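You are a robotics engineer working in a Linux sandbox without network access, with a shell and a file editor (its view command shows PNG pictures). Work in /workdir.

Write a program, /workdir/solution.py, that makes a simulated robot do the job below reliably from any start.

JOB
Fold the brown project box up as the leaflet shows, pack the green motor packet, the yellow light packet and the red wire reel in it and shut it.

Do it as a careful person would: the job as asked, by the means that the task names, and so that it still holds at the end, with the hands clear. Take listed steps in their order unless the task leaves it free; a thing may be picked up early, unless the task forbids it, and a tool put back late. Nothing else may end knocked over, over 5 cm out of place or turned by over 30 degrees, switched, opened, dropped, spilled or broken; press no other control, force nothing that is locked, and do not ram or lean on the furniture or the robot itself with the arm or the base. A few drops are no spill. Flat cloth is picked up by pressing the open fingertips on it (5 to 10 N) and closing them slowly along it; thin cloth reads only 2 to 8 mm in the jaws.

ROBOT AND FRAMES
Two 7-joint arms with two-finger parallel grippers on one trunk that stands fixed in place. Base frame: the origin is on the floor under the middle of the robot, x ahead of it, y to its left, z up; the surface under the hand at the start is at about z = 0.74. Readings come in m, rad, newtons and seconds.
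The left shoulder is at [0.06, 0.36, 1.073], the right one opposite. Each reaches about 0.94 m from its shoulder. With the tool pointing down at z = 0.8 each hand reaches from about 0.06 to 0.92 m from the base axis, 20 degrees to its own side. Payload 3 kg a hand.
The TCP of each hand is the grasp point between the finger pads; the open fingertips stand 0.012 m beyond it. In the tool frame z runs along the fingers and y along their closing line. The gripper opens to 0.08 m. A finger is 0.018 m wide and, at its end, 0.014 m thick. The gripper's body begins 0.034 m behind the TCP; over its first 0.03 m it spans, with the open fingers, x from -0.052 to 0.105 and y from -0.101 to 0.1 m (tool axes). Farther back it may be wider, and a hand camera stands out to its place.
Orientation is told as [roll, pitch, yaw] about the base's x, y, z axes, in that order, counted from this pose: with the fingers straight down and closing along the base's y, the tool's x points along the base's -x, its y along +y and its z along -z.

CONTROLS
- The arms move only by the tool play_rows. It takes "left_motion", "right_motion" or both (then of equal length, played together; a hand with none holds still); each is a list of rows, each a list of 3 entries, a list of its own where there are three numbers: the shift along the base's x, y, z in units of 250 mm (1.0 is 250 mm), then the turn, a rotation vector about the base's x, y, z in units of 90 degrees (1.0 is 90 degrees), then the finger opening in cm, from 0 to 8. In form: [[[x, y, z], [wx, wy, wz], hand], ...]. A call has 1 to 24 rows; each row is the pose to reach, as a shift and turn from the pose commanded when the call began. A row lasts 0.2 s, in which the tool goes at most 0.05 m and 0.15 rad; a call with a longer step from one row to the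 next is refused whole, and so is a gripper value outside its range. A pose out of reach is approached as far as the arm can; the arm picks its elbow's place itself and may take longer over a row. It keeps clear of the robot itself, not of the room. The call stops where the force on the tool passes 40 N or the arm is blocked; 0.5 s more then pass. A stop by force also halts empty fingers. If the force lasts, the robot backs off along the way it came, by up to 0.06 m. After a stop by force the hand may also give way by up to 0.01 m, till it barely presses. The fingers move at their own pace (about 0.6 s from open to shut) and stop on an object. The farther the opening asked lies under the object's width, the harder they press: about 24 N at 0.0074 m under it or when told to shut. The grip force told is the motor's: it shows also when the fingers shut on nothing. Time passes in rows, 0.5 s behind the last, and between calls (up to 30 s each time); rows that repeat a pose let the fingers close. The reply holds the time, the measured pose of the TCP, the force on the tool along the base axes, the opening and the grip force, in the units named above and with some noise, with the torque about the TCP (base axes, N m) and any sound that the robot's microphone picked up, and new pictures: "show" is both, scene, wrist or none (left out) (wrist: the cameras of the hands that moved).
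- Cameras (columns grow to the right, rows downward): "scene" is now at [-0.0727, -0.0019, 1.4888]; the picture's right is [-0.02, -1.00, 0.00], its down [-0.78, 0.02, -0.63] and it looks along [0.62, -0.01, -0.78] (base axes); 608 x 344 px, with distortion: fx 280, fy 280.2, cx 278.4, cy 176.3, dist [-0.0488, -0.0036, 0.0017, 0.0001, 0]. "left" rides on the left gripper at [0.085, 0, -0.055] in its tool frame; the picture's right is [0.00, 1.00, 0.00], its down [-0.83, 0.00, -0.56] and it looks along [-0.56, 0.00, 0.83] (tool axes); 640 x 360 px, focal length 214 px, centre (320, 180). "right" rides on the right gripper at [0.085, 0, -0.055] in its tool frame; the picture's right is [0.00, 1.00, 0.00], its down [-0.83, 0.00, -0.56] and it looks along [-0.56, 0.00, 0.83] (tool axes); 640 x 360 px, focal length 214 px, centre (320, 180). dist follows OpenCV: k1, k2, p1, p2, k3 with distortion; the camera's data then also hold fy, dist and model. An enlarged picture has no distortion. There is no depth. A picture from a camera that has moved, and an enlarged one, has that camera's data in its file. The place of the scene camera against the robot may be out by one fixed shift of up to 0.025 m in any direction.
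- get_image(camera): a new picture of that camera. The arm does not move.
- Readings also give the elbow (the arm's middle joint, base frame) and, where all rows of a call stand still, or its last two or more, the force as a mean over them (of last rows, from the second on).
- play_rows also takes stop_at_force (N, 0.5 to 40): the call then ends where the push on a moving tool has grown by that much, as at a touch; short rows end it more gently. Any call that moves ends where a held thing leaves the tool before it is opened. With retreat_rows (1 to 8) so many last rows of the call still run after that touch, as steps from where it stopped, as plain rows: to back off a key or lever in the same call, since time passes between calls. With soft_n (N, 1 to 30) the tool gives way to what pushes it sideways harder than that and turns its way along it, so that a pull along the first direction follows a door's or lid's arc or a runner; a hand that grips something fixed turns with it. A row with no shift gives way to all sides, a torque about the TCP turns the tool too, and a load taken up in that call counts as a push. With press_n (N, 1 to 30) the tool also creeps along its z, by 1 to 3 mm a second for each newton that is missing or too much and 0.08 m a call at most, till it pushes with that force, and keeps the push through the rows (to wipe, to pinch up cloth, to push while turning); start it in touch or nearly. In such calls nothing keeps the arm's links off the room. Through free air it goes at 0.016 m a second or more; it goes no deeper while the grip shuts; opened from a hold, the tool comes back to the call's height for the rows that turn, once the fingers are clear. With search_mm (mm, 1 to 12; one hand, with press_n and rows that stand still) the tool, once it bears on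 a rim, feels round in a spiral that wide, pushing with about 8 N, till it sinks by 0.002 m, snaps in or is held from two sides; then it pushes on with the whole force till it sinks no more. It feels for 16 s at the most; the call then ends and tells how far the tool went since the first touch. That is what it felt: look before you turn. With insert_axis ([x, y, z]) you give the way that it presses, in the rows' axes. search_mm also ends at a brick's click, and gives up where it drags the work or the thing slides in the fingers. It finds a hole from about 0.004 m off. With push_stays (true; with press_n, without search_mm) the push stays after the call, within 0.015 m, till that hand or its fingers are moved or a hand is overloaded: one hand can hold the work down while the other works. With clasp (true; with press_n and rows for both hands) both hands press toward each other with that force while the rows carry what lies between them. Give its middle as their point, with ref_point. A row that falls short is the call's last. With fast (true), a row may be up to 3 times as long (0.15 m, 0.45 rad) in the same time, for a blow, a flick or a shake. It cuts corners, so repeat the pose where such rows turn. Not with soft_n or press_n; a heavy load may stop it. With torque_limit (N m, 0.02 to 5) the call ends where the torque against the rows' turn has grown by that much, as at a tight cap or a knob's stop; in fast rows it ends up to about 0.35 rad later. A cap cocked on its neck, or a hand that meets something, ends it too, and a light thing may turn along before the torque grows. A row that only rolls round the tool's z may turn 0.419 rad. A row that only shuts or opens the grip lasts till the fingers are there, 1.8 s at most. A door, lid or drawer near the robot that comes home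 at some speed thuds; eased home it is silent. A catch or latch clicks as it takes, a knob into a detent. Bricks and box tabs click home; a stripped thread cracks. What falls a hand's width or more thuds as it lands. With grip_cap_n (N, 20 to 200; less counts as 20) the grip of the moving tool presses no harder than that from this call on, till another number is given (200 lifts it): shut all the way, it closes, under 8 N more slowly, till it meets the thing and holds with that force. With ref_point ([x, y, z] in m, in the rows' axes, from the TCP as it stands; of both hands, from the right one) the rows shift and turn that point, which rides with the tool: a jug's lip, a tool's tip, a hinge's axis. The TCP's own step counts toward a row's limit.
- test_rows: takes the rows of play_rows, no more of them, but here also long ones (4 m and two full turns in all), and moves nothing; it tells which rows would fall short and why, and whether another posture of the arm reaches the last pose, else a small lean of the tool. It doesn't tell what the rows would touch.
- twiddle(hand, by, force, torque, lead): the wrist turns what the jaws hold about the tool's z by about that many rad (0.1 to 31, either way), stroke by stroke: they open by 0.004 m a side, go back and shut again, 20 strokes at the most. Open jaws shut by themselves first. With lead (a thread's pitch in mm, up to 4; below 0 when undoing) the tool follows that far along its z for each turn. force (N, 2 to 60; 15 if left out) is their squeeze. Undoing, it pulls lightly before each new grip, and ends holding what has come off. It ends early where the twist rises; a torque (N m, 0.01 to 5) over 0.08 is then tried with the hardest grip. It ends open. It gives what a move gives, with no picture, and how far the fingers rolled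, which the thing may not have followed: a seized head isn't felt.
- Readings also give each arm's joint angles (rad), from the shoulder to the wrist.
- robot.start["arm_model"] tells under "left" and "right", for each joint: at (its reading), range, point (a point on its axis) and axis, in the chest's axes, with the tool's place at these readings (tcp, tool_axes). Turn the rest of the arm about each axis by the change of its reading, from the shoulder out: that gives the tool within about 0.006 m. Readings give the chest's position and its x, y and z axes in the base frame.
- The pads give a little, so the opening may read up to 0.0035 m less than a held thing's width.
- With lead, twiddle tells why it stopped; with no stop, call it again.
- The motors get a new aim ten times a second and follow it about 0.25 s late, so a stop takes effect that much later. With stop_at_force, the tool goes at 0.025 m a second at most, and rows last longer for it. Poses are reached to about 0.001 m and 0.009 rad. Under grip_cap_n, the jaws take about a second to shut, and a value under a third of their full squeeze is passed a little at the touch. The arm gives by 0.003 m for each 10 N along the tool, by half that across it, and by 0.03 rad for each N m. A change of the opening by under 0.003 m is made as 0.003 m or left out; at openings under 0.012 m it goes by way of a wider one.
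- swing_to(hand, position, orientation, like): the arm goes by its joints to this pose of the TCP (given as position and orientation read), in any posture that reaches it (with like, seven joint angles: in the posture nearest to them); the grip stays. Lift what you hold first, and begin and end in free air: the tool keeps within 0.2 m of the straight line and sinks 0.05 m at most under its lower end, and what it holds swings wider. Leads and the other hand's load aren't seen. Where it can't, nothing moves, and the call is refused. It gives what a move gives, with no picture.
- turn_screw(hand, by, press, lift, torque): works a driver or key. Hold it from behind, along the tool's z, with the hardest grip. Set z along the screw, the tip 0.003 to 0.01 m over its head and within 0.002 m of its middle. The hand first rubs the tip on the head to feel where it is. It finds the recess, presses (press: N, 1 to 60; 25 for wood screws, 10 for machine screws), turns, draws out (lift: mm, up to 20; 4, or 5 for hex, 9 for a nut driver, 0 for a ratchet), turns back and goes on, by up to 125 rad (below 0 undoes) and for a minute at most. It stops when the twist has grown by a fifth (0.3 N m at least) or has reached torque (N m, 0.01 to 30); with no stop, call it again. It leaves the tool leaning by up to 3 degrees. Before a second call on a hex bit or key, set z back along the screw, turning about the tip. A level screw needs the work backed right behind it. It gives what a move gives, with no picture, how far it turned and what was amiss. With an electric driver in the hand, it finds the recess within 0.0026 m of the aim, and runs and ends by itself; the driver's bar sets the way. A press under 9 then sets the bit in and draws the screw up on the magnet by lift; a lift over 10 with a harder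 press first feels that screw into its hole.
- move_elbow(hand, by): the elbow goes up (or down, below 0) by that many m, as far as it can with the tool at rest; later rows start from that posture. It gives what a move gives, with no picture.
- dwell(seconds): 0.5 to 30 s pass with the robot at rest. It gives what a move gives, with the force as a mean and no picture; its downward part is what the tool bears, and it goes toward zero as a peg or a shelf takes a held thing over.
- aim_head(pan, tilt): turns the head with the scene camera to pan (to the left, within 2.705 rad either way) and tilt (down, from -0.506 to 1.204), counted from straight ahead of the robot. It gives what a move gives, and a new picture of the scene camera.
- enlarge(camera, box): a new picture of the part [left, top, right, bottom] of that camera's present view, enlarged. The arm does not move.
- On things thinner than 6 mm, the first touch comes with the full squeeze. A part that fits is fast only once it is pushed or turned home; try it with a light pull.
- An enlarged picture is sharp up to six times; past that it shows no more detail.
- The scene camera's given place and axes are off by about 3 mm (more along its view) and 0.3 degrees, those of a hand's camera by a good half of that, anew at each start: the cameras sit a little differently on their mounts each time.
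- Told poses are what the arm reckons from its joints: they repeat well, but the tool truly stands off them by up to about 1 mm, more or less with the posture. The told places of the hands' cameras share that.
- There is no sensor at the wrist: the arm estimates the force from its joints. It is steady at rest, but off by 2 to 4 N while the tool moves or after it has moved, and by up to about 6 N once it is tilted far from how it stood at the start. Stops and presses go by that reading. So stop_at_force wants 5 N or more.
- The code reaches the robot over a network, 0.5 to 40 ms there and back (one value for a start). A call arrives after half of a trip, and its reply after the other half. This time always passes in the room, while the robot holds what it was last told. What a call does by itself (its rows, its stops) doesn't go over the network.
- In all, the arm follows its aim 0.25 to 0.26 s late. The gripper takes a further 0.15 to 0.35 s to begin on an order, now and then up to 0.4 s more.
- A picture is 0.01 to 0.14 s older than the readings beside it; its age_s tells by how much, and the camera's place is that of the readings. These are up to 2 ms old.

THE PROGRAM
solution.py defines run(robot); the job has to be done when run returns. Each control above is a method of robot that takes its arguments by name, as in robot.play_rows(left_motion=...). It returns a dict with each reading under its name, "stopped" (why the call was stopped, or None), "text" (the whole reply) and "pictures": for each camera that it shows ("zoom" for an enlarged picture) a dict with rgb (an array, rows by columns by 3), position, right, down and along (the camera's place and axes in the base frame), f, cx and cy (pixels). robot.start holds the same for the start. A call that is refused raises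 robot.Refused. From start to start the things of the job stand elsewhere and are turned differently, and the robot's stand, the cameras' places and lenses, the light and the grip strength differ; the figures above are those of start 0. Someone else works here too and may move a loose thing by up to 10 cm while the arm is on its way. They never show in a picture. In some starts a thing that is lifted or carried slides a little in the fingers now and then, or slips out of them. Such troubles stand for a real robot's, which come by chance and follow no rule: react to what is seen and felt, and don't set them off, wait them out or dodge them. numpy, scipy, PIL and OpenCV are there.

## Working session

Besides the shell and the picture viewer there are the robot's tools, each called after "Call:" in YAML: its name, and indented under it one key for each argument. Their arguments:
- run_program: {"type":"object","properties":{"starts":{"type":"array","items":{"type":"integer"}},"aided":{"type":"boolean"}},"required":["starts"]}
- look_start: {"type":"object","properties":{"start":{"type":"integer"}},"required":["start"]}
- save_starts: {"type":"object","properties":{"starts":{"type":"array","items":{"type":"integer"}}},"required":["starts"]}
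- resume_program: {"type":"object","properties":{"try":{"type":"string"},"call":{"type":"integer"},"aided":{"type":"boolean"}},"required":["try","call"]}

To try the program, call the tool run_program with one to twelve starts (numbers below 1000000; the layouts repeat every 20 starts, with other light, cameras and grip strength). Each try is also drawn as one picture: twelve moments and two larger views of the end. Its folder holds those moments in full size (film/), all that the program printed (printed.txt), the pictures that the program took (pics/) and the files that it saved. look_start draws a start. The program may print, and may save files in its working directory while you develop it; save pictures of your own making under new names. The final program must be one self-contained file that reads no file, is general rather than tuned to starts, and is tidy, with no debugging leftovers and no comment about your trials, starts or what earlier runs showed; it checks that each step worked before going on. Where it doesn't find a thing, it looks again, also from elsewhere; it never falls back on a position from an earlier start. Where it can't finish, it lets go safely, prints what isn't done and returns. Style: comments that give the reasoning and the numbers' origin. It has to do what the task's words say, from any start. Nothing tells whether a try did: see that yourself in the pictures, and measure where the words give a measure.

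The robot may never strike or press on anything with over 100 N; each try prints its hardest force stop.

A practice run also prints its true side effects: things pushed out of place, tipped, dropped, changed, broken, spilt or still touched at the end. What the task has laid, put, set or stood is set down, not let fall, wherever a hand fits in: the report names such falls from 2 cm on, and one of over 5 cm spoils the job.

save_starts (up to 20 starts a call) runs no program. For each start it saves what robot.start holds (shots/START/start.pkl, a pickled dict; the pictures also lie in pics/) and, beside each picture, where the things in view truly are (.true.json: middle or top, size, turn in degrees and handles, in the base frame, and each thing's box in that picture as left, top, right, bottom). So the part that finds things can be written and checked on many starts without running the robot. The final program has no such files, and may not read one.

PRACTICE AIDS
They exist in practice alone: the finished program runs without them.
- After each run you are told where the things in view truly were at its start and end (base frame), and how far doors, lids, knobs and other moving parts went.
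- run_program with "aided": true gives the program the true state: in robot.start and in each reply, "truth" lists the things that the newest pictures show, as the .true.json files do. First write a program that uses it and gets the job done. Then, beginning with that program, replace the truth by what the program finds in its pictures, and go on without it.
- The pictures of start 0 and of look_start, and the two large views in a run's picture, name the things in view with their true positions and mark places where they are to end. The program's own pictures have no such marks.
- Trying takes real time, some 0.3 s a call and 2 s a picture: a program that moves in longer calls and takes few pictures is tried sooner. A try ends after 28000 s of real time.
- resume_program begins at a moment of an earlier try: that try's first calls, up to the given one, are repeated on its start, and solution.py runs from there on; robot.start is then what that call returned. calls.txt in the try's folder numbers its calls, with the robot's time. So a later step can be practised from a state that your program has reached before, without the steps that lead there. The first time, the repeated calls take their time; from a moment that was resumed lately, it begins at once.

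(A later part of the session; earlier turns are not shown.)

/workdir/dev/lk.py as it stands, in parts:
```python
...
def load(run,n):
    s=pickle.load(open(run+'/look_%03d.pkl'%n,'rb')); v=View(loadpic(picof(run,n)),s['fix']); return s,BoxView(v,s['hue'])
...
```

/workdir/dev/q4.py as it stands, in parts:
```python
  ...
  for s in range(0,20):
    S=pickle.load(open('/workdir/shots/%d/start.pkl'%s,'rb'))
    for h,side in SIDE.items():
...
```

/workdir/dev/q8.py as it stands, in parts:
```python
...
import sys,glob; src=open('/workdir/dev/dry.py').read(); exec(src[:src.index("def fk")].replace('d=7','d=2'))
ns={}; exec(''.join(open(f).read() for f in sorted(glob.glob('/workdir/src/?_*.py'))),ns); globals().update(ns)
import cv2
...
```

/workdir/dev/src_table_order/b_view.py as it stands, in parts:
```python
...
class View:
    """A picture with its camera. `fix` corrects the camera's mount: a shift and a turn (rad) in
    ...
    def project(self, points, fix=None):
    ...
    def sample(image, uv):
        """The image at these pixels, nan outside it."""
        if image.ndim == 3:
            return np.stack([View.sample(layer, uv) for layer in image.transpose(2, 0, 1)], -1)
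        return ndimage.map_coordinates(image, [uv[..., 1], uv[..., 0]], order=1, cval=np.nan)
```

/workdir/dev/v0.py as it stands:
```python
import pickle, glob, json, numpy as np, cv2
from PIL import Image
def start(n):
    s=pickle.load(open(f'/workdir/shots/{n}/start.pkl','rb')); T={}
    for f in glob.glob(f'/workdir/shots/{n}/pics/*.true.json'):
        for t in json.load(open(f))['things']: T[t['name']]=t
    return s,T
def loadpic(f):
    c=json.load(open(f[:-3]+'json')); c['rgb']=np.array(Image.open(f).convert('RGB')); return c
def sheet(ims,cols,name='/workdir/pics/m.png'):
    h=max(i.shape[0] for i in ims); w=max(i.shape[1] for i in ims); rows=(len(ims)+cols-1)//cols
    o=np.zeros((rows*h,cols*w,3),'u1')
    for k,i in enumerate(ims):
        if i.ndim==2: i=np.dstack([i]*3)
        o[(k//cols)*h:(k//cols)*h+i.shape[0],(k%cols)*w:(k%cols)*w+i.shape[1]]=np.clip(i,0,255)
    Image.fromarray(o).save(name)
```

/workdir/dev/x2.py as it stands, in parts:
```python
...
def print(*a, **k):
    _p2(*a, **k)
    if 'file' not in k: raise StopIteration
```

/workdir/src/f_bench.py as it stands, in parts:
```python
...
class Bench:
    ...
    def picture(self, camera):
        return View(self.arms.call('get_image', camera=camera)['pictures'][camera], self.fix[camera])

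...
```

Call:
resume_program:
  try: "066_start19"
  call: 205
  aided: true

```text
start 19: the program ran to its end; ended at 606 s after 92 calls; force stops 0; side effects: hk motor was dropped, not set down; green motor packet was let fall 11 cm into its place; picture: runs/070_start19/film.png
truly, at the start (base frame, m): brown project box middle [0.478, 0.084, 0.741], turned 110.0 degrees; green motor packet middle [0.38, 0.276, 0.75], turned 41.0 degrees; brown project box inside top [0.476, 0.083, 0.743], turned 110.0 degrees; yellow light packet middle [0.567, 0.345, 0.749], turned -97.0 degrees; red wire reel middle [0.452, -0.148, 0.75], turned 160.0 degrees; brown project box left side middle [0.515, -0.02, 0.741], turned to 0.0 degrees (shut 90.0, open 0.0); brown project box left back ear middle [0.442, -0.046, 0.741], turned to 0.0 degrees (shut 90.0, open 0.0); brown project box left front ear middle [0.59, 0.007, 0.741], turned to -0.0 degrees (shut 90.0, open 0.0); brown project box left lid wing middle [0.366, -0.062, 0.741], turned to 0.0 degrees (shut 90.0, open 0.0); brown project box back wall middle [0.404, 0.058, 0.741], turned to -0.0 degrees (shut 90.0, open 0.0); brown project box front wall middle [0.551, 0.11, 0.741], turned to -0.0 degrees (shut 90.0, open 0.0); brown project box lid middle [0.335, 0.033, 0.741], turned to -0.0 degrees (shut 90.0, open 0.0); brown project box wall top middle [0.575, 0.119, 0.741], turned to -0.0 degrees (shut 90.0, open 0.0); brown project box inner wall middle [0.598, 0.127, 0.741], turned to -0.0 degrees (shut 90.0, open 0.0); brown project box lid flap middle [0.27, 0.01, 0.741], turned to 0.0 degrees (shut 90.0, open 0.0); box leaflet middle [0.781, 0.015, 0.873], turned -104.0 degrees
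truly, at the end (base frame, m): brown project box middle [0.446, -0.141, 0.741], turned 3.0 degrees; green motor packet middle [0.487, -0.151, 0.753], turned -87.0 degrees; brown project box inside top [0.446, -0.14, 0.743], turned 3.0 degrees; yellow light packet middle [0.567, 0.345, 0.749], turned -97.0 degrees; red wire reel middle [0.517, -0.356, 0.75], turned 115.0 degrees; brown project box wall top middle [0.449, -0.195, 0.784], turned to 94.2 degrees (shut 90.0, open 0.0); brown project box right side middle [0.535, -0.136, 0.763], turned to 91.5 degrees (shut 90.0, open 0.0); brown project box inner wall middle [0.449, -0.191, 0.763], turned to 84.8 degrees (shut 90.0, open 0.0); brown project box front wall middle [0.449, -0.198, 0.763], turned to 89.4 degrees (shut 90.0, open 0.0); brown project box right back ear middle [0.507, -0.085, 0.762], turned to 89.8 degrees (shut 90.0, open 0.0); brown project box back wall middle [0.442, -0.069, 0.757], turned to 44.9 degrees (shut 90.0, open 0.0); brown project box lid middle [0.44, -0.029, 0.817], turned to 15.9 degrees (shut 90.0, open 0.0); brown project box left back ear middle [0.379, -0.091, 0.762], turned to 89.8 degrees (shut 90.0, open 0.0); brown project box left side middle [0.358, -0.146, 0.763], turned to 91.6 degrees (shut 90.0, open 0.0); brown project box lid flap middle [0.439, -0.012, 0.877], turned to 55.6 degrees (shut 90.0, open 0.0); brown project box left lid wing middle [0.357, -0.046, 0.827], turned to 91.3 degrees (shut 90.0, open 0.0)
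truly, parts that move: brown project box left side turns from 90 (shut) to 0 (open) degrees: 0 at the start, 0 to 91.7 on the way, 91.6 at the end; brown project box left back ear turns from 90 (shut) to 0 (open) degrees: 0 at the start, 0 to 90 on the way, 89.8 at the end; brown project box left front ear turns from 90 (shut) to 0 (open) degrees: -0 at the start, -0 to -0 on the way, -0 at the end; brown project box left lid wing turns from 90 (shut) to 0 (open) degrees: 0 at the start, -0.1 to 155 on the way, 91.3 at the end; brown project box back wall turns from 90 (shut) to 0 (open) degrees: -0 at the start, -0 to 67.2 on the way, 44.9 at the end; brown project box front wall turns from 90 (shut) to 0 (open) degrees: -0 at the start, -0 to 90.6 on the way, 89.4 at the end; brown project box lid turns from 90 (shut) to 0 (open) degrees: -0 at the start, -0 to 21.8 on the way, 15.9 at the end; brown project box wall top turns from 90 (shut) to 0 (open) degrees: -0 at the start, -0 to 94.2 on the way, 94.2 at the end
While trying to pack the green motor packet: the hand lost what it held.
```

```bash
cd /workdir && W=170 dev/lg 070 19 "== fold the near wing" | sed 's/WT9. //; s/IW8. //; s/nBE90 //; s/fBE90 //' | tail -n +7 | cut -c1-150
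```

```text
#212 t421     l -105,102,141 o26 F1,-1,-2 r 0,-45,51 o80 F3,1,29 BW46 Li16 nW57 
#213 t425     l -99,68,117 o63 F0,0,0 r 0,-46,51 o80 F1,1,31 BW67 Li20 nW57 
#214 t426     l -90,68,117 o63 F0,-1,1 r 0,-46,51 o80 F2,1,29 BW67 Li20 nW57 
#215 t427     l -88,67,117 o59 F-1,0,1 r 0,-46,51 o80 F2,1,30 BW67 Li20 nW57 
#216 t428     l -87,67,117 o56 F-2,0,1 r 0,-46,51 o80 F2,1,30 BW67 Li20 nW62 
#217 t430     l -86,67,117 o52 F-3,0,1 r 0,-46,51 o80 F2,1,30 BW66 Li21 nW72 
#218 t431     l -84,66,117 o50 F-3,-1,0 r 0,-46,51 o80 F2,1,30 BW66 Li22 nW79 
#219 t432     l -83,67,116 o47 F-2,-2,1 r 0,-46,51 o80 F2,1,30 BW66 Li21 nW84 
#220 t433     l -81,66,116 o46 F-4,0,1 r 0,-46,51 o80 F2,1,31 BW67 Li20 nW88 
#221 t434     l -81,67,116 o42 F-2,0,2 r 0,-46,51 o80 F2,1,30 BW67 Li19 nW93 
#222 t435     l -79,69,116 o37 F-3,-2,1 r 0,-46,51 o80 F2,2,30 BW67 Li20 nW100 
#223 t436     l -78,69,116 o33 F-4,-2,1 r 0,-46,51 o80 F2,1,30 BW67 Li20 nW105 
#224 t438     l -77,71,116 o28 F-3,-2,1 r 0,-46,51 o80 F2,2,30 BW66 Li21 nW114 
#225 t439     l -76,72,116 o24 F-2,0,1 r 0,-46,51 o80 F2,2,30 BW66 Li21 nW122 
#226 t440     l -75,73,115 o20 F-4,0,1 r 0,-45,51 o80 F2,2,30 BW66 Li21 nW132 
#227 t441     l -75,73,115 o18 F-3,-2,2 r 0,-46,51 o80 F2,2,30 BW66 Li21 nW138 
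#228 t442     l -73,73,115 o15 F-3,0,1 r 0,-46,51 o80 F2,2,30 BW66 Li21 nW145 
#229 t444     l -73,74,115 o13 F-2,-1,0 r 0,-46,51 o80 F2,1,30 BW66 Li21 nW152 
#230 t445     l -72,72,115 o12 F-3,-1,0 r 0,-46,51 o80 F3,2,30 BW66 Li21 nW155 
#231 t446     l -72,72,115 o12 F-2,-1,0 r 0,-46,51 o80 F3,2,30 BW66 Li21 nW155 
#232 t457     l -72,72,115 o12 F-2,-1,0 r 0,-46,51 o80 F3,2,30 BW66 Li21 nW155 
#233 t463     l -126,174,126 o50 F1,0,-1 r 0,-46,51 o80 F2,2,30 BW48 Li16 nW91 
#234 t465     l -141,200,126 o50 F0,-1,-1 r 0,-46,51 o80 F1,2,29 BW48 Li16 nW91 
#235 t468     l 1,335,100 o80 F0,-1,0 r 0,-46,50 o80 F1,2,31 BW48 Li16 nW91 
#236 t470     l 181,532,241 o80 F-1,-1,-2 r 0,-46,50 o80 F1,2,31 BW48 Li16 nW91 
#241 t477     l 0,336,100 o80 F1,0,1 r 0,-46,50 o80 F1,2,31 BW48 Li16 nW91 
#242 t477 look box 447,-140 y2.8 e[0.1 0.5] -0.2 sh0.83 mis72 Li=18/16 BW=47/48 nW=93/91 | BW48 Li16 nW91 fBE90
#242 t477 == fold the far wing l[-56,14,74,154,-32,26,-43] e181,397,1374 r[-63,49,58,151,-44,12,-61] e246,-565,1247
#243 t480     l 140,200,125 o50 F0,0,-1 r 0,-46,50 o80 F1,2,31 BW48 Li16 nW91 
#244 t485     l 107,114,90 o3 F0,-3,0 r 0,-46,50 o80 F0,1,32 BW46 Li18 nW91 
#245 t489     l 80,94,99 o3 F-1,-2,1 r 0,-46,50 o80 F0,2,30 BW45 Li19 nW91 fW102 
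#246 t493     l 80,94,98 o3 F1,-2,2 r 0,-45,50 o80 F0,2,31 BW44 Li20 nW91 fW102 
#247 t495     l 95,96,97 o3 F1,-1,0 r 0,-45,50 o80 F0,1,32 BW45 Li19 nW91 fW60 
#248 t497     l 104,101,141 o26 F1,-2,0 r 0,-45,50 o80 F0,1,32 BW45 Li16 nW91 fW57 
#249 t500     l 98,67,117 o63 F0,-1,-1 r 0,-46,50 o80 F0,2,31 BW67 Li20 nW91 fW57 
#250 t505     l 72,73,115 o12 F4,-2,-1 r 0,-45,50 o80 F-2,2,31 BW66 Li22 nW91 fW157 
#251 t516     l 72,73,115 o12 F3,-2,-1 r 0,-45,50 o80 F-2,2,31 BW66 Li22 nW91 fW157 
#252 t521     l 141,200,125 o50 F0,-3,0 r 0,-45,50 o80 F-2,2,32 BW48 Li16 nW91 fW93 
#253 t524     l 0,335,100 o80 F1,-2,0 r 0,-45,50 o80 F-1,3,32 BW48 Li16 nW91 fW93 
#254 t526     l 181,532,240 o80 F0,-1,-1 r 0,-45,50 o80 F-2,3,32 BW48 Li16 nW91 fW93 
#259 t532     l 0,335,100 o80 F-1,-1,0 r 0,-46,50 o80 F-1,2,32 BW48 Li16 nW91 fW93 
#260 t532 look box 447,-141 y2.9 e[-0.3  0.3] -0.1 sh0.83 mis65 Li=19/16 BW=46/48 fW=94/93 | BW48 Li16 nW91 fW93
#260 t532 == fold the flap l[-53,12,72,154,-27,25,-46] e176,383,1377 r[-63,49,58,151,-44,12,-61] e246,-565,1247
#261 t538     l -1,153,176 o50 F1,0,0 r 0,-46,50 o80 F0,1,31 BW48 Li16 nW91 fW93 
#262 t540     l 0,135,136 o3 F0,-1,1 r 0,-45,50 o80 F1,1,30 BW48 Li16 nW91 fW93 
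#263 t543     l 0,169,91 o3 F2,-4,1 r 0,-45,50 o80 F1,1,30 BW25 Li14 Fp95 nW91 fW93 
#264 t555     l 0,169,91 o3 F1,-3,2 r 0,-45,50 o80 F1,1,30 BW25 Li14 Fp95 nW91 fW93 
#265 t557     l 1,125,135 o3 F-1,0,-2 r 1,-46,50 o80 F1,0,29 BW47 Li16 Fp56 nW91 fW93 
#266 t559     l -1,103,174 o30 F1,0,-2 r 0,-45,50 o80 F1,1,30 BW46 Li16 Fp56 nW91 fW93 
#267 t563     l 0,335,101 o80 F-1,-1,1 r 0,-46,50 o80 F0,1,31 BW45 Li16 Fp56 nW91 fW93 
#268 t566     l 181,532,240 o80 F0,0,-2 r 0,-46,50 o80 F0,1,31 BW45 Li16 Fp56 nW91 fW93 
#273 t574     l 0,335,101 o80 F1,0,0 r 0,-46,50 o80 F0,3,30 BW45 Li16 Fp56 nW91 fW93 
#274 t574 look box 446,-140 y3.0 e[-0.5  0.6] -0.0 sh0.87 mis54 Li=14/16 BW=47/45 Fp=56/56 | BW45 Li16 Fp56 nW91 fW93
#274 t574 == pack the green motor packet l[-56,14,74,154,-31,26,-43] e180,395,1375 r[-63,49,58,151,-44,12,-61] e245,-565,1247
#275 t576     l 2,335,101 o80 F1,0,0 r 0,-46,62 o80 F1,3,0 BW45 Li16 Fp56 nW91 fW93 
#276 t576 look box 446,-141 y3.0 e[0.2 0.4] -0.0 sh0.86 mis44  | 
#277 t576 find green f1126 430,345 y132 h20 e[-0.6 -0.7] -3 z10 t0
#278 t578     l 2,334,100 o80 F0,-1,0 r -29,-245,100 o80 F0,0,1 BW45 Li16 Fp56 nW91 fW93 
#279 t580 MOVED green motor packet [0.431, 0.346, 0.75] [0.387, 0.427, 0.75]
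#279 t580     l 10,486,60 o64 F0,-1,1 r -29,-245,99 o80 F0,0,1 BW45 Li16 Fp56 nW91 fW93 
#280 t580 find green f214 None None z10 t0
#281 t583     l 1,335,100 o80 F2,1,0 r -29,-245,100 o80 F0,1,0 BW45 Li16 Fp56 nW91 fW93 
#282 t585     l 183,532,240 o80 F0,-2,-1 r -29,-244,99 o80 F-1,1,0 BW45 Li16 Fp56 nW91 fW93 
#287 t591     l 1,335,100 o80 F0,-1,0 r -29,-245,100 o80 F0,0,0 BW45 Li16 Fp56 nW91 fW93 
#288 t591 find green f1126 387,427 y134 h20 e[ 0.1 -0.2] -1 z10 t0
#289 t594     l -29,570,60 o64 F-1,-1,-1 r -29,-244,100 o80 F0,2,1 BW45 Li16 Fp56 nW91 fW93 
#290 t594 find green f214 387,425 y134 h20 e[-0.  -1.9] -1 z10 t0
#291 t595     l -28,568,28 o64 F0,0,0 r -29,-245,99 o80 F-1,2,0 BW45 Li16 Fp56 nW91 fW93 
#292 t596     l -29,568,7 o64 F0,0,0 r -29,-244,100 o80 F0,1,-1 BW45 Li16 Fp56 nW91 fW93 
#293 t598     l -30,568,7 o37 F0,0,0 r -29,-244,100 o80 F0,1,-1 BW45 Li16 Fp56 nW91 fW93 
#294 t599     l -29,569,35 o37 F1,-1,-1 r -29,-244,100 o80 F-2,1,0 BW45 Li16 Fp56 nW91 fW93 
#295 t605     l 38,-13,184 o37 F0,-1,-2 r -29,-244,99 o80 F0,1,1 BW45 Li16 Fp56 nW91 fW93 
#296 t605 look box 446,-141 y3.0 e[0.3 0.3] -0.0 sh0.67 mis57  | 
#297 t606 MOVED green motor packet [0.485, -0.15, 0.916] [0.487, -0.151, 0.753]
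#297 t606 STOP row 4 (left hand): the held thing left the tool; the commanded pose is now the measured one l 39,-13,81 o0 F0,0,0 r -29,-244,99 o80 F1,
#297 t606 heard: thud
#297 t606     l 39,-13,81 o0 F0,0,0 r -29,-244,99 o80 F1,1,1 BW45 Li16 Fp56 nW91 fW93 
#297 t606 ! pack the green motor packet: the hand lost what it held.
```

```bash
cd /workdir && ls runs/070_start19/pics | tail; tail -12 runs/070_start19/calls.txt | cut -c1-200; cat dev/mont.py; grep -h "side effects\|slid\|slip" -r runs/06*/printed.txt | head
```

```text
324_zoom.json
324_zoom.png
327_left.json
327_left.png
336_zoom.json
336_zoom.png
338_left.json
338_left.png
344_zoom.json
344_zoom.png
286 588.3 s swing_to
287 591.0 s play_rows
288 591.0 s enlarge
289 593.7 s play_rows
290 593.7 s get_image
291 594.7 s play_rows
292 596.2 s play_rows
293 598.0 s play_rows
294 599.3 s play_rows
295 604.9 s play_rows
296 604.9 s enlarge
297 606.2 s play_rows
import sys, glob, os
from PIL import Image, ImageDraw
# usage: mont.py run_number cols [scale] names...   (names may be globs; default: all pngs saved by program)
run=sorted(glob.glob(f'/workdir/runs/{int(sys.argv[1]):03d}_*'))[-1]
cols=int(sys.argv[2]); sc=float(sys.argv[3])
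fs=[]
for n in sys.argv[4:] or ['*']:
    fs+=[f for f in sorted(glob.glob(f'{run}/{n}.png')) if not f.endswith('film.png')]
ims=[Image.open(f).convert('RGB') for f in fs]
W,H=int(ims[0].size[0]*sc),int(ims[0].size[1]*sc)
rows=(len(ims)+cols-1)//cols
o=Image.new('RGB',(cols*W,rows*H))
for i,(m,f) in enumerate(zip(ims,fs)):
    m=m.resize((W,H),Image.LANCZOS).point(lambda v:int(255*(v/255)**0.8)); ImageDraw.Draw(m).text((4,4),os.path.basename(f)[:-4],fill=(255,255,0))
    o.paste(m,((i%cols)*W,(i//cols)*H))
o.save('/workdir/pics/m.png'); print(run,len(ims),o.size)
```

```bash
cd /workdir && python3 dev/mont.py 70 2 1 pics/338_left pics/344_zoom; python3 - <<'EOF'
import json
for t in json.load(open('/workdir/shots/19/pics/000_scene.true.json'))['things']:
    if 'packet' in t['name'] or 'reel' in t['name']: print(t)
EOF
```

```text
/workdir/runs/070_start19 2 (1280, 360)
{'name': 'green motor packet', 'centre': [0.38, 0.276, 0.75], 'size': [0.058, 0.038, 0.02], 'yaw': 41.0, 'tilt': 0, 'foot_top_z': [0.74, 0.76], 'box': [204, 185, 226, 210]}
{'name': 'yellow light packet', 'centre': [0.567, 0.345, 0.749], 'size': [0.055, 0.036, 0.018], 'yaw': -97.0, 'tilt': 0, 'foot_top_z': [0.74, 0.758], 'box': [201, 136, 223, 152]}
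{'name': 'red wire reel', 'centre': [0.452, -0.148, 0.75], 'size': [0.042, 0.042, 0.02], 'yaw': 160.0, 'tilt': 0, 'foot_top_z': [0.74, 0.76], 'box': [368, 192, 386, 209]}
```

View /workdir/pics/m.png

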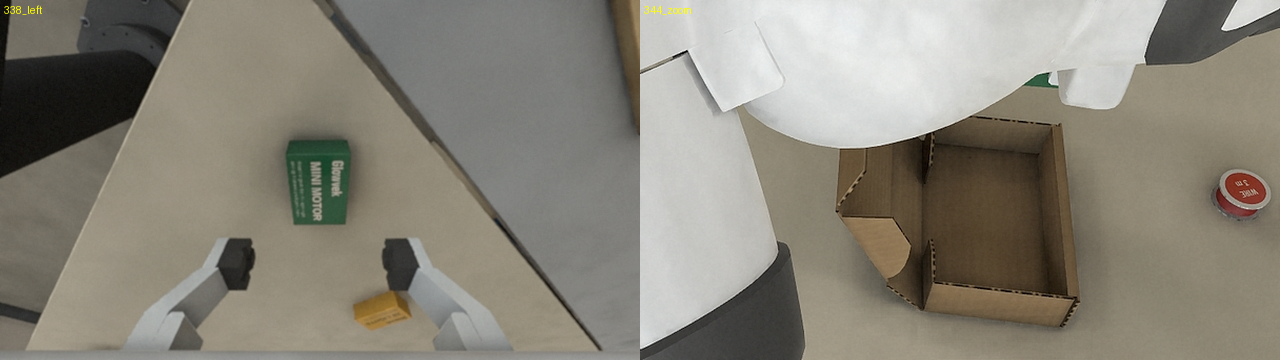

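```bash
cd /workdir; cat dev/q6.py | head -40; ls dev/q*.py; head -3 dev/q[1-5].py
```

```text
import sys; A=sys.argv[1:]; sys.argv=['x']; __name__='m'; exec(open('/workdir/dev/lk.py').read())
# ear score curves: best near 90 against best elsewhere
for run in sorted(glob.glob('/workdir/runs/06[25]_*')):
    out=[]
    for f in sorted(glob.glob(run+'/look_*.pkl')):
        n=int(f[-7:-4]); s=pickle.load(open(f,'rb'))
        if len(s['creases'])!=1 or not ('near side' in s['creases'][0] or 'near front ear' in s['creases'][0]) or 'truth' not in s: continue
        try: s,B=load(run,n)
        except Exception as e: continue
        c=s['creases'][0]; ang={**s['angles']}; F=B.place(Frame(*s['box']),ang,s['loose'],(10,6))[0]
        for name in (['near back ear'] if ' ear' in c else ['near back ear','near front ear']):
            aa=np.arange(-26,126,2.); sc=np.array([B.cut_edges(F,{**ang,name:a},{name})-B.misfit(F,{**ang,name:a})/10 for a in aa])
            up=(aa>78)&(aa<104); out.append('%s%s%+.0f'%(''.join(w[0] for w in name.split()),'!%d'%s['truth'].get(name,-99),sc[up].max()-sc[aa<60].max()))
    print(run[-11:],' '.join(out),flush=True)
dev/q1.py
dev/q2.py
dev/q3.py
dev/q4.py
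dev/q5.py
dev/q6.py
dev/q7.py
dev/q8.py
==> dev/q1.py <==
import sys; sys.path.insert(0,'/workdir/dev')
from dry import *
ns={'DRY':True}; exec(open('/workdir/dev/core.py').read()+open('/workdir/dev/steps.py').read(),ns); globals().update({k:v for k,v in ns.items() if k not in('run','DRY','DOWN')})

==> dev/q2.py <==
from q1 import *
for bx,by in((.53,-.035),(.45,-.035),(.6,-.1)):
    for hx,hy,hl,wl in((60,140,24,15),(60,130,24,24),(65,130,28,20)):

==> dev/q3.py <==
import sys,glob; src=open('/workdir/dev/dry.py').read(); exec(src[:src.index("if __name__")])
exec(''.join(open(f).read() for f in sorted(glob.glob('/workdir/src/[a-e]_*.py'))))
M=pickle.load(open('/workdir/shots/0/start.pkl','rb'))['arm_model']

==> dev/q4.py <==
import sys; sys.argv=['x','']; src=open('/workdir/dev/dry3.py').read(); exec(src[:src.index('class R:')])
np.set_printoptions(precision=0,suppress=True,linewidth=200)
tcp=ns['tcp']; EO=ns['ELBOW_OUT']

==> dev/q5.py <==
import sys; sys.argv=['x']; __name__='m'; exec(open('/workdir/dev/lk.py').read())
import zlib,base64
ims=[]
```

```bash
cd /workdir && cat dev/v4.py | head -50; python3 - <<'EOF'
import json,glob,numpy as np
for s in range(20):
    T={}
    for f in glob.glob('/workdir/shots/%d/pics/*.true.json'%s):
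        for t in json.load(open(f))['things']: T[t['name']]=t
    l=T.get('box leaflet'); b=T['brown project box']
    print(s,'leaf',l and (l['centre'][:2],l['yaw']),'box',b['centre'][:2],b['yaw'],[T[n]['centre'][:2] for n in('green motor packet','yellow light packet','red wire reel') if n in T])
EOF
```

```text
exec(open('/workdir/dev/v0.py').read())
import time
for f in('a_base','b_view','c_model','d_find'): exec(open(f'/workdir/src/{f}.py').read())
np.set_printoptions(precision=1,suppress=True,linewidth=200)
TH=np.array([.115,.153])
v=View(loadpic('/workdir/runs/025_start0/pics/025_zoom.png'),np.zeros(6))
x,ok=align([(v,v.brown,lambda x:np.r_[x[3]*v.axes[:,2],0,0,0])],lambda x:box_solids(Frame(*x[:3]),{}),[529,-45,0,0],[30,30,10,20],[25,15,8,4,3]); print(x,ok); fix=v.fix
TR={'near side':90,'far side':90,'near front ear':90,'far front ear':90,'front wall':90,'wall top':88,'inner wall':91}
T2={**TR,'near back ear':90,'far back ear':90}
for f,A in [('036_start0/pics/081',{'near side':75,'far side':76,'near front ear':96,'far front ear':96,'front wall':47,'wall top':9,'near back ear':-10,'far back ear':-10}),('048_start0/pics/143',T2),('048_start0/pics/156',{**T2,'near wing':79}),
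  ('051_start0/pics/216',{**T2,'near wing':79,'far wing':75,'back wall':46,'lid':17,'flap':96}),('053_start0/pics/189',{**T2,'near wing':93,'far wing':97}),('059_start0/pics/232',{**T2,'near wing':93,'far wing':97,'back wall':87,'lid':96,'flap':83})]:
    v=View(loadpic('runs/%s_zoom.png'%f),fix); B=BoxView(v,TH); t=time.time()
    F,sh=B.place(Frame(529,-45,0),A,[k for k in A if k not in TR or '036' in f],(25,15,8,4,3)); t1=time.time()-t
    print(f,F.c,'%.1f'%F.yaw,'share %.2f misfit %.0f %.0f t %.1f'%(sh,B.misfit(F,A),B.misfit(F,A,3),t1)); t=time.time()
    print('   ',' '.join('%s %g/%g'%(''.join(w[0] for w in k.split()),B.crease(F,A,k),A.get(k,0)) for k in PANELS if k!='floor' and 'tab' not in k),'t %.1f'%(time.time()-t))
0 leaf None box [0.541, 0.001] -74.0 [[0.624, 0.235], [0.434, 0.17], [0.583, -0.242]]
1 leaf None box [0.623, 0.042] 93.0 [[0.709, 0.279], [0.505, 0.265], [0.423, -0.247]]
2 leaf ([0.844, -0.166], -88.0) box [0.468, -0.052] -107.0 [[0.326, 0.183], [0.558, 0.132], [0.569, -0.362]]
3 leaf None box [0.536, -0.039] -95.0 [[0.608, 0.209], [0.445, 0.165], [0.444, -0.286]]
4 leaf None box [0.632, 0.072] -119.0 [[0.736, 0.318], [0.544, 0.291], [0.579, -0.118]]
5 leaf ([0.815, 0.159], -87.0) box [0.471, -0.004] 55.0 [[0.495, 0.273], [0.59, 0.26], [0.337, -0.161]]
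6 leaf ([0.839, -0.12], -104.0) box [0.409, -0.048] -77.0 [[0.38, 0.144], [0.569, 0.176], [0.586, -0.206]]
7 leaf None box [0.42, 0.014] -104.0 [[0.549, 0.368], [0.502, 0.241], [0.34, -0.208]]
8 leaf None box [0.605, -0.054] 90.0 [[0.36, 0.096], [0.485, 0.291], [0.48, -0.232]]
9 leaf ([0.914, -0.088], -87.0) box [0.623, -0.005] 48.0 [[0.579, 0.338], [0.697, 0.212], [0.441, -0.156]]
10 leaf ([0.784, -0.189], -100.0) box [0.451, -0.045] 61.0 [[0.404, 0.215], [0.536, 0.212], [0.496, -0.288]]
11 leaf None box [0.507, 0.056] 112.0 [[0.377, 0.315], [0.497, 0.263], [0.389, -0.191]]
12 leaf ([0.832, -0.059], -91.0) box [0.451, 0.11] -84.0 [[0.377, 0.332], [0.587, 0.305], [0.46, -0.102]]
13 leaf None box [0.618, -0.073] -113.0 [[0.517, 0.216], [0.687, 0.155], [0.437, -0.214]]
14 leaf None box [0.587, -0.111] -59.0 [[0.581, 0.103], [0.777, 0.112], [0.563, -0.325]]
15 leaf None box [0.458, 0.009] -110.0 [[0.381, 0.21], [0.577, 0.191], [0.366, -0.164]]
16 leaf None box [0.428, -0.052] -81.0 [[0.332, 0.134], [0.48, 0.144], [0.433, -0.294]]
17 leaf None box [0.501, 0.041] -57.0 [[0.377, 0.265], [0.487, 0.276], [0.534, -0.167]]
18 leaf None box [0.492, -0.184] -65.0 [[0.589, 0.127], [0.428, 0.066], [0.591, -0.351]]
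19 leaf ([0.781, 0.015], -104.0) box [0.478, 0.084] 110.0 [[0.38, 0.276], [0.567, 0.345], [0.452, -0.148]]
```

```bash
cd /workdir && cat > dev/q9.py <<'EOF'
# top views of all starts
import sys,glob,pickle,json,numpy as np,cv2
exec(''.join(open(f).read() for f in sorted(glob.glob('/workdir/src/?_*.py'))))
ims=[]
for s in range(20):
    S=pickle.load(open('/workdir/shots/%d/start.pkl'%s,'rb')); v=View(S['pictures']['scene'],np.zeros(6))
    x,y=np.meshgrid(np.arange(1000,200,-4.),np.arange(640,-640,-4.),indexing='ij')
    im=np.nan_to_num(v.sample(v.rgb,v.project(np.dstack([x,y,np.full_like(x,740)])))).clip(0,255)
    im=(255*(im/255)**.75).astype('u1').copy()
    for X in(300,500,700): cv2.line(im,(0,(1000-X)//4),(320,(1000-X)//4),(0,255,255),1)
    for Y in(-400,0,400): cv2.line(im,((640-Y)//4,0),((640-Y)//4,200),(0,255,255),1)
    cv2.putText(im,str(s),(4,20),0,.7,(255,255,0),2); ims.append(im)
cv2.imwrite('/workdir/pics/m.png',np.vstack([np.hstack(ims[i:i+4]) for i in range(0,20,4)])[...,::-1])
EOF
python3 dev/q9.py
```

```text
(no output)
```

View /workdir/pics/m.png

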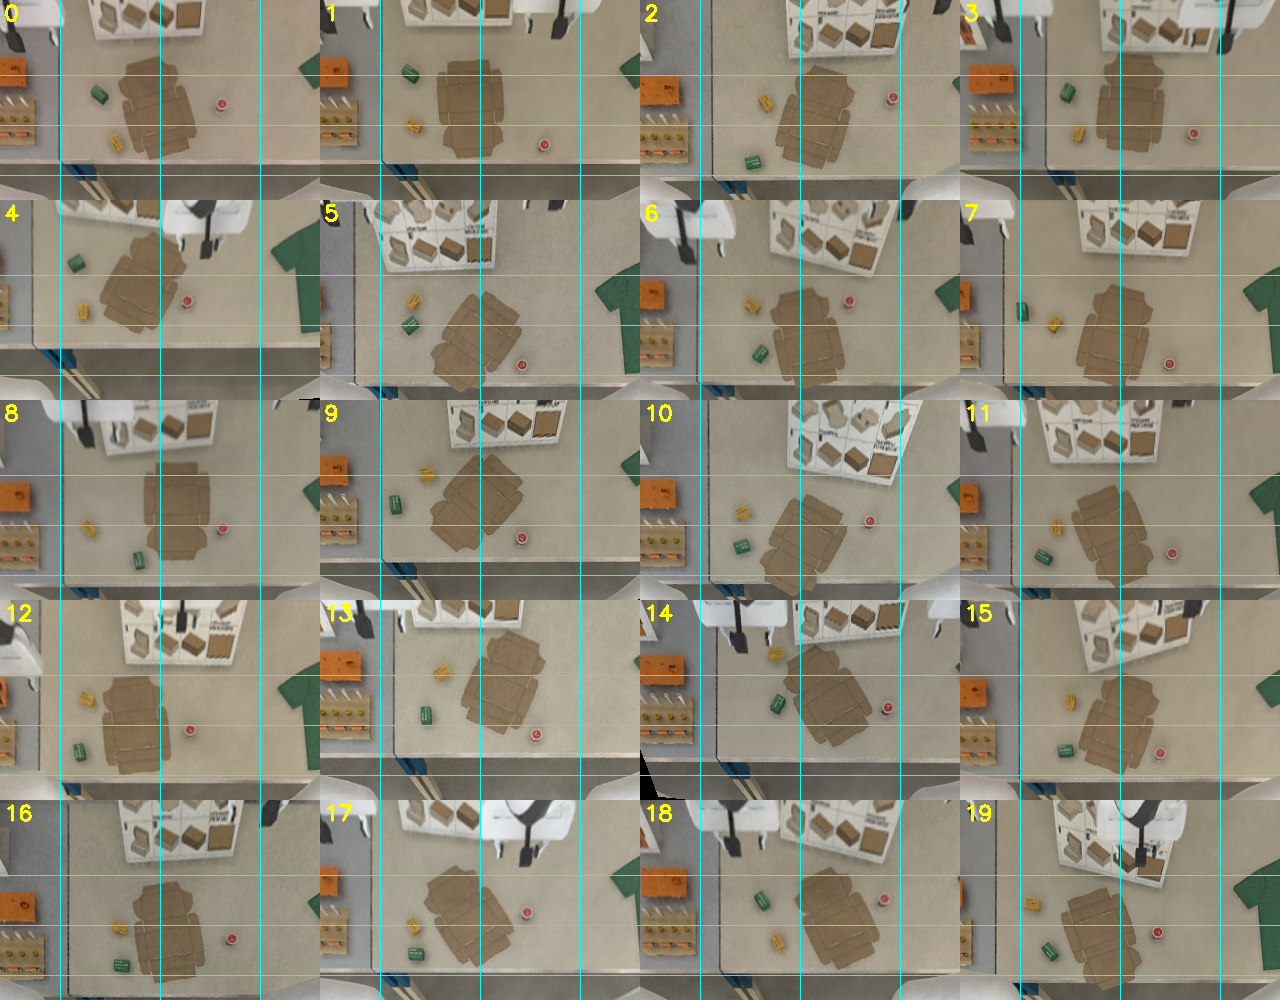

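```bash
cd /workdir && ls -d runs/06[1-5]*; W=170 dev/lg 065 19 "== clear" "== turn" | cut -c1-140; for s in 9 14 7; do W=170 dev/lg 062 $s "== pack the green" "== shut" | grep -v "find\|look" | cut -c1-170; done; sed -n '/def pick/,/def make_room/p' runs/062_start9/solution.py | grep -n "GRIP" | head -3
```

```text
runs/061_start0
runs/061_start19
runs/062_start14
runs/062_start18
runs/062_start19
runs/062_start5
runs/062_start7
runs/062_start9
runs/063_start18
runs/064_start19
runs/065_start18
runs/065_start19
#21 t23 == clear the table round the blank l[7,-20,-13,154,-6,46,-92] e30,383,1397 r[32,-25,-39,153,-21,48,-80] e25,-444,1387
#22 t23 find green f1089 381,277 y39 h20 e[0.9 0.7] -2 z10 t0
#23 t23 find green f1089 381,277 y39 h20 e[0.9 0.7] -2 z10 t0
#24 t25     l 307,-82,230 o80 F-1,-1,1 r -270,149,100 o80 F2,-1,0  
#25 t29     l 214,25,60 o64 F-1,-1,1 r -270,149,100 o80 F3,-1,1  
#26 t29 find green f214 382,276 y40 h20 e[ 2.2 -0.4] -1 z10 t0
#27 t30     l 213,24,28 o64 F-1,0,0 r -270,150,100 o80 F2,0,1  
#28 t32     l 213,24,7 o64 F-1,0,1 r -270,149,100 o80 F0,-1,1  
#29 t33     l 213,24,7 o37 F-1,0,1 r -270,149,100 o80 F0,-1,1  
#30 t35     l 213,24,35 o37 F-1,0,-2 r -270,149,100 o80 F0,-1,1  
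#31 t38     l 260,-45,21 o37 F0,1,0 r -270,149,100 o80 F0,-2,2  
#32 t39     l 261,-46,7 o37 F0,0,2 r -270,149,100 o80 F0,-2,2  
#33 t40     l 261,-46,6 o58 F-1,0,2 r -270,149,100 o80 F0,-2,2  
#34 t42     l 260,-46,62 o58 F0,1,-1 r -270,150,100 o80 F1,-1,0  
#35 t42 find yellow f1234 565,335 y87 h18 e[ -1.9 -10. ] 4 z9 t0
#36 t42 find red f1070 451,-147 y0 h20 e[-1.   1.1] 20 z10 t0
#37 t42 find red f1070 451,-147 y0 h20 e[-1.3  1.2] 20 z10 t0
#38 t44     l 275,-49,100 o80 F0,1,-2 r -270,149,100 o80 F1,-1,1  
#39 t46     l 276,-49,100 o80 F-1,0,0 r -207,105,60 o68 F0,-2,1  
#40 t46 find red f214 451,-148 y1 h20 e[-1.3 -0.1] 21 z10 t0
#41 t47     l 275,-49,100 o80 F-1,0,0 r -209,105,28 o68 F1,-1,2  
#42 t48     l 275,-49,100 o80 F-1,0,0 r -209,104,7 o68 F2,-3,1  
#43 t50     l 275,-49,100 o80 F-1,0,0 r -209,104,7 o41 F2,-3,1  
#44 t51     l 275,-49,100 o80 F-1,0,0 r -209,105,35 o41 F0,-1,1  
#45 t54     l 275,-49,100 o80 F-1,0,0 r -426,115,22 o41 F3,-2,2  
#46 t55     l 275,-49,100 o80 F-1,0,0 r -426,114,7 o41 F3,-2,4  
#47 t56     l 275,-49,100 o80 F-1,0,0 r -426,114,6 o62 F2,-3,3  
#48 t58     l 275,-49,100 o80 F-1,-1,-1 r -427,115,62 o62 F1,-3,0  
#49 t61     l 307,-82,230 o80 F-1,1,-1 r -445,192,230 o80 F2,-2,0  
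#50 t61 find green f1129 431,345 y132 h20 e[-0.5 -0.6] -3 z10 t0
#51 t61 find yellow f1235 566,344 y81 h18 e[-1.2 -0.8] -2 z9 t0
#52 t61 find red f1058 519,-357 y10 h20 e[ 2. -1.] 75 z10 t0
#52 t61 == turn the blank l[-43,-24,39,153,20,48,-111] e43,273,1387 r[42,-29,-49,153,-28,51,-75] e23,-477,1376
#240 t466 == pack the green motor packet
#258 t497 == pack the yellow light packet
#271 t513 STOP row 10 (left hand): changed by as much as was asked  l -36,-14,15 o35 F0,-1,1 r -46,-243,100 o80 F0,1,3
#275 t519 == pack the red wire reel
#292 t539 == shut the box
#212 t436 == pack the green motor packet
#230 t462 == pack the yellow light packet
#247 t486 == pack the red wire reel
#266 t510 == shut the box
#226 t461 == pack the green motor packet
#244 t490 == pack the yellow light packet
#257 t508 STOP row 10 (left hand): changed by as much as was asked  l -40,-12,10 o35 F0,0,0 r -25,-245,99 o80 F-2,1,0
#261 t514 == pack the red wire reel
#274 t529 STOP row 10 (right hand): changed by as much as was asked; the commanded pose now  l -14,335,100 o80 F0,1,0 r 0,33,10 o40 F0,0,1
#278 t534 == shut the box
22:        if self.lower(hand, over(GRIP), found.size[2] + 8 - GRIP) > 4:
27:            self.put(hand, over(GRIP)._replace(o=0), 28, 80)
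```

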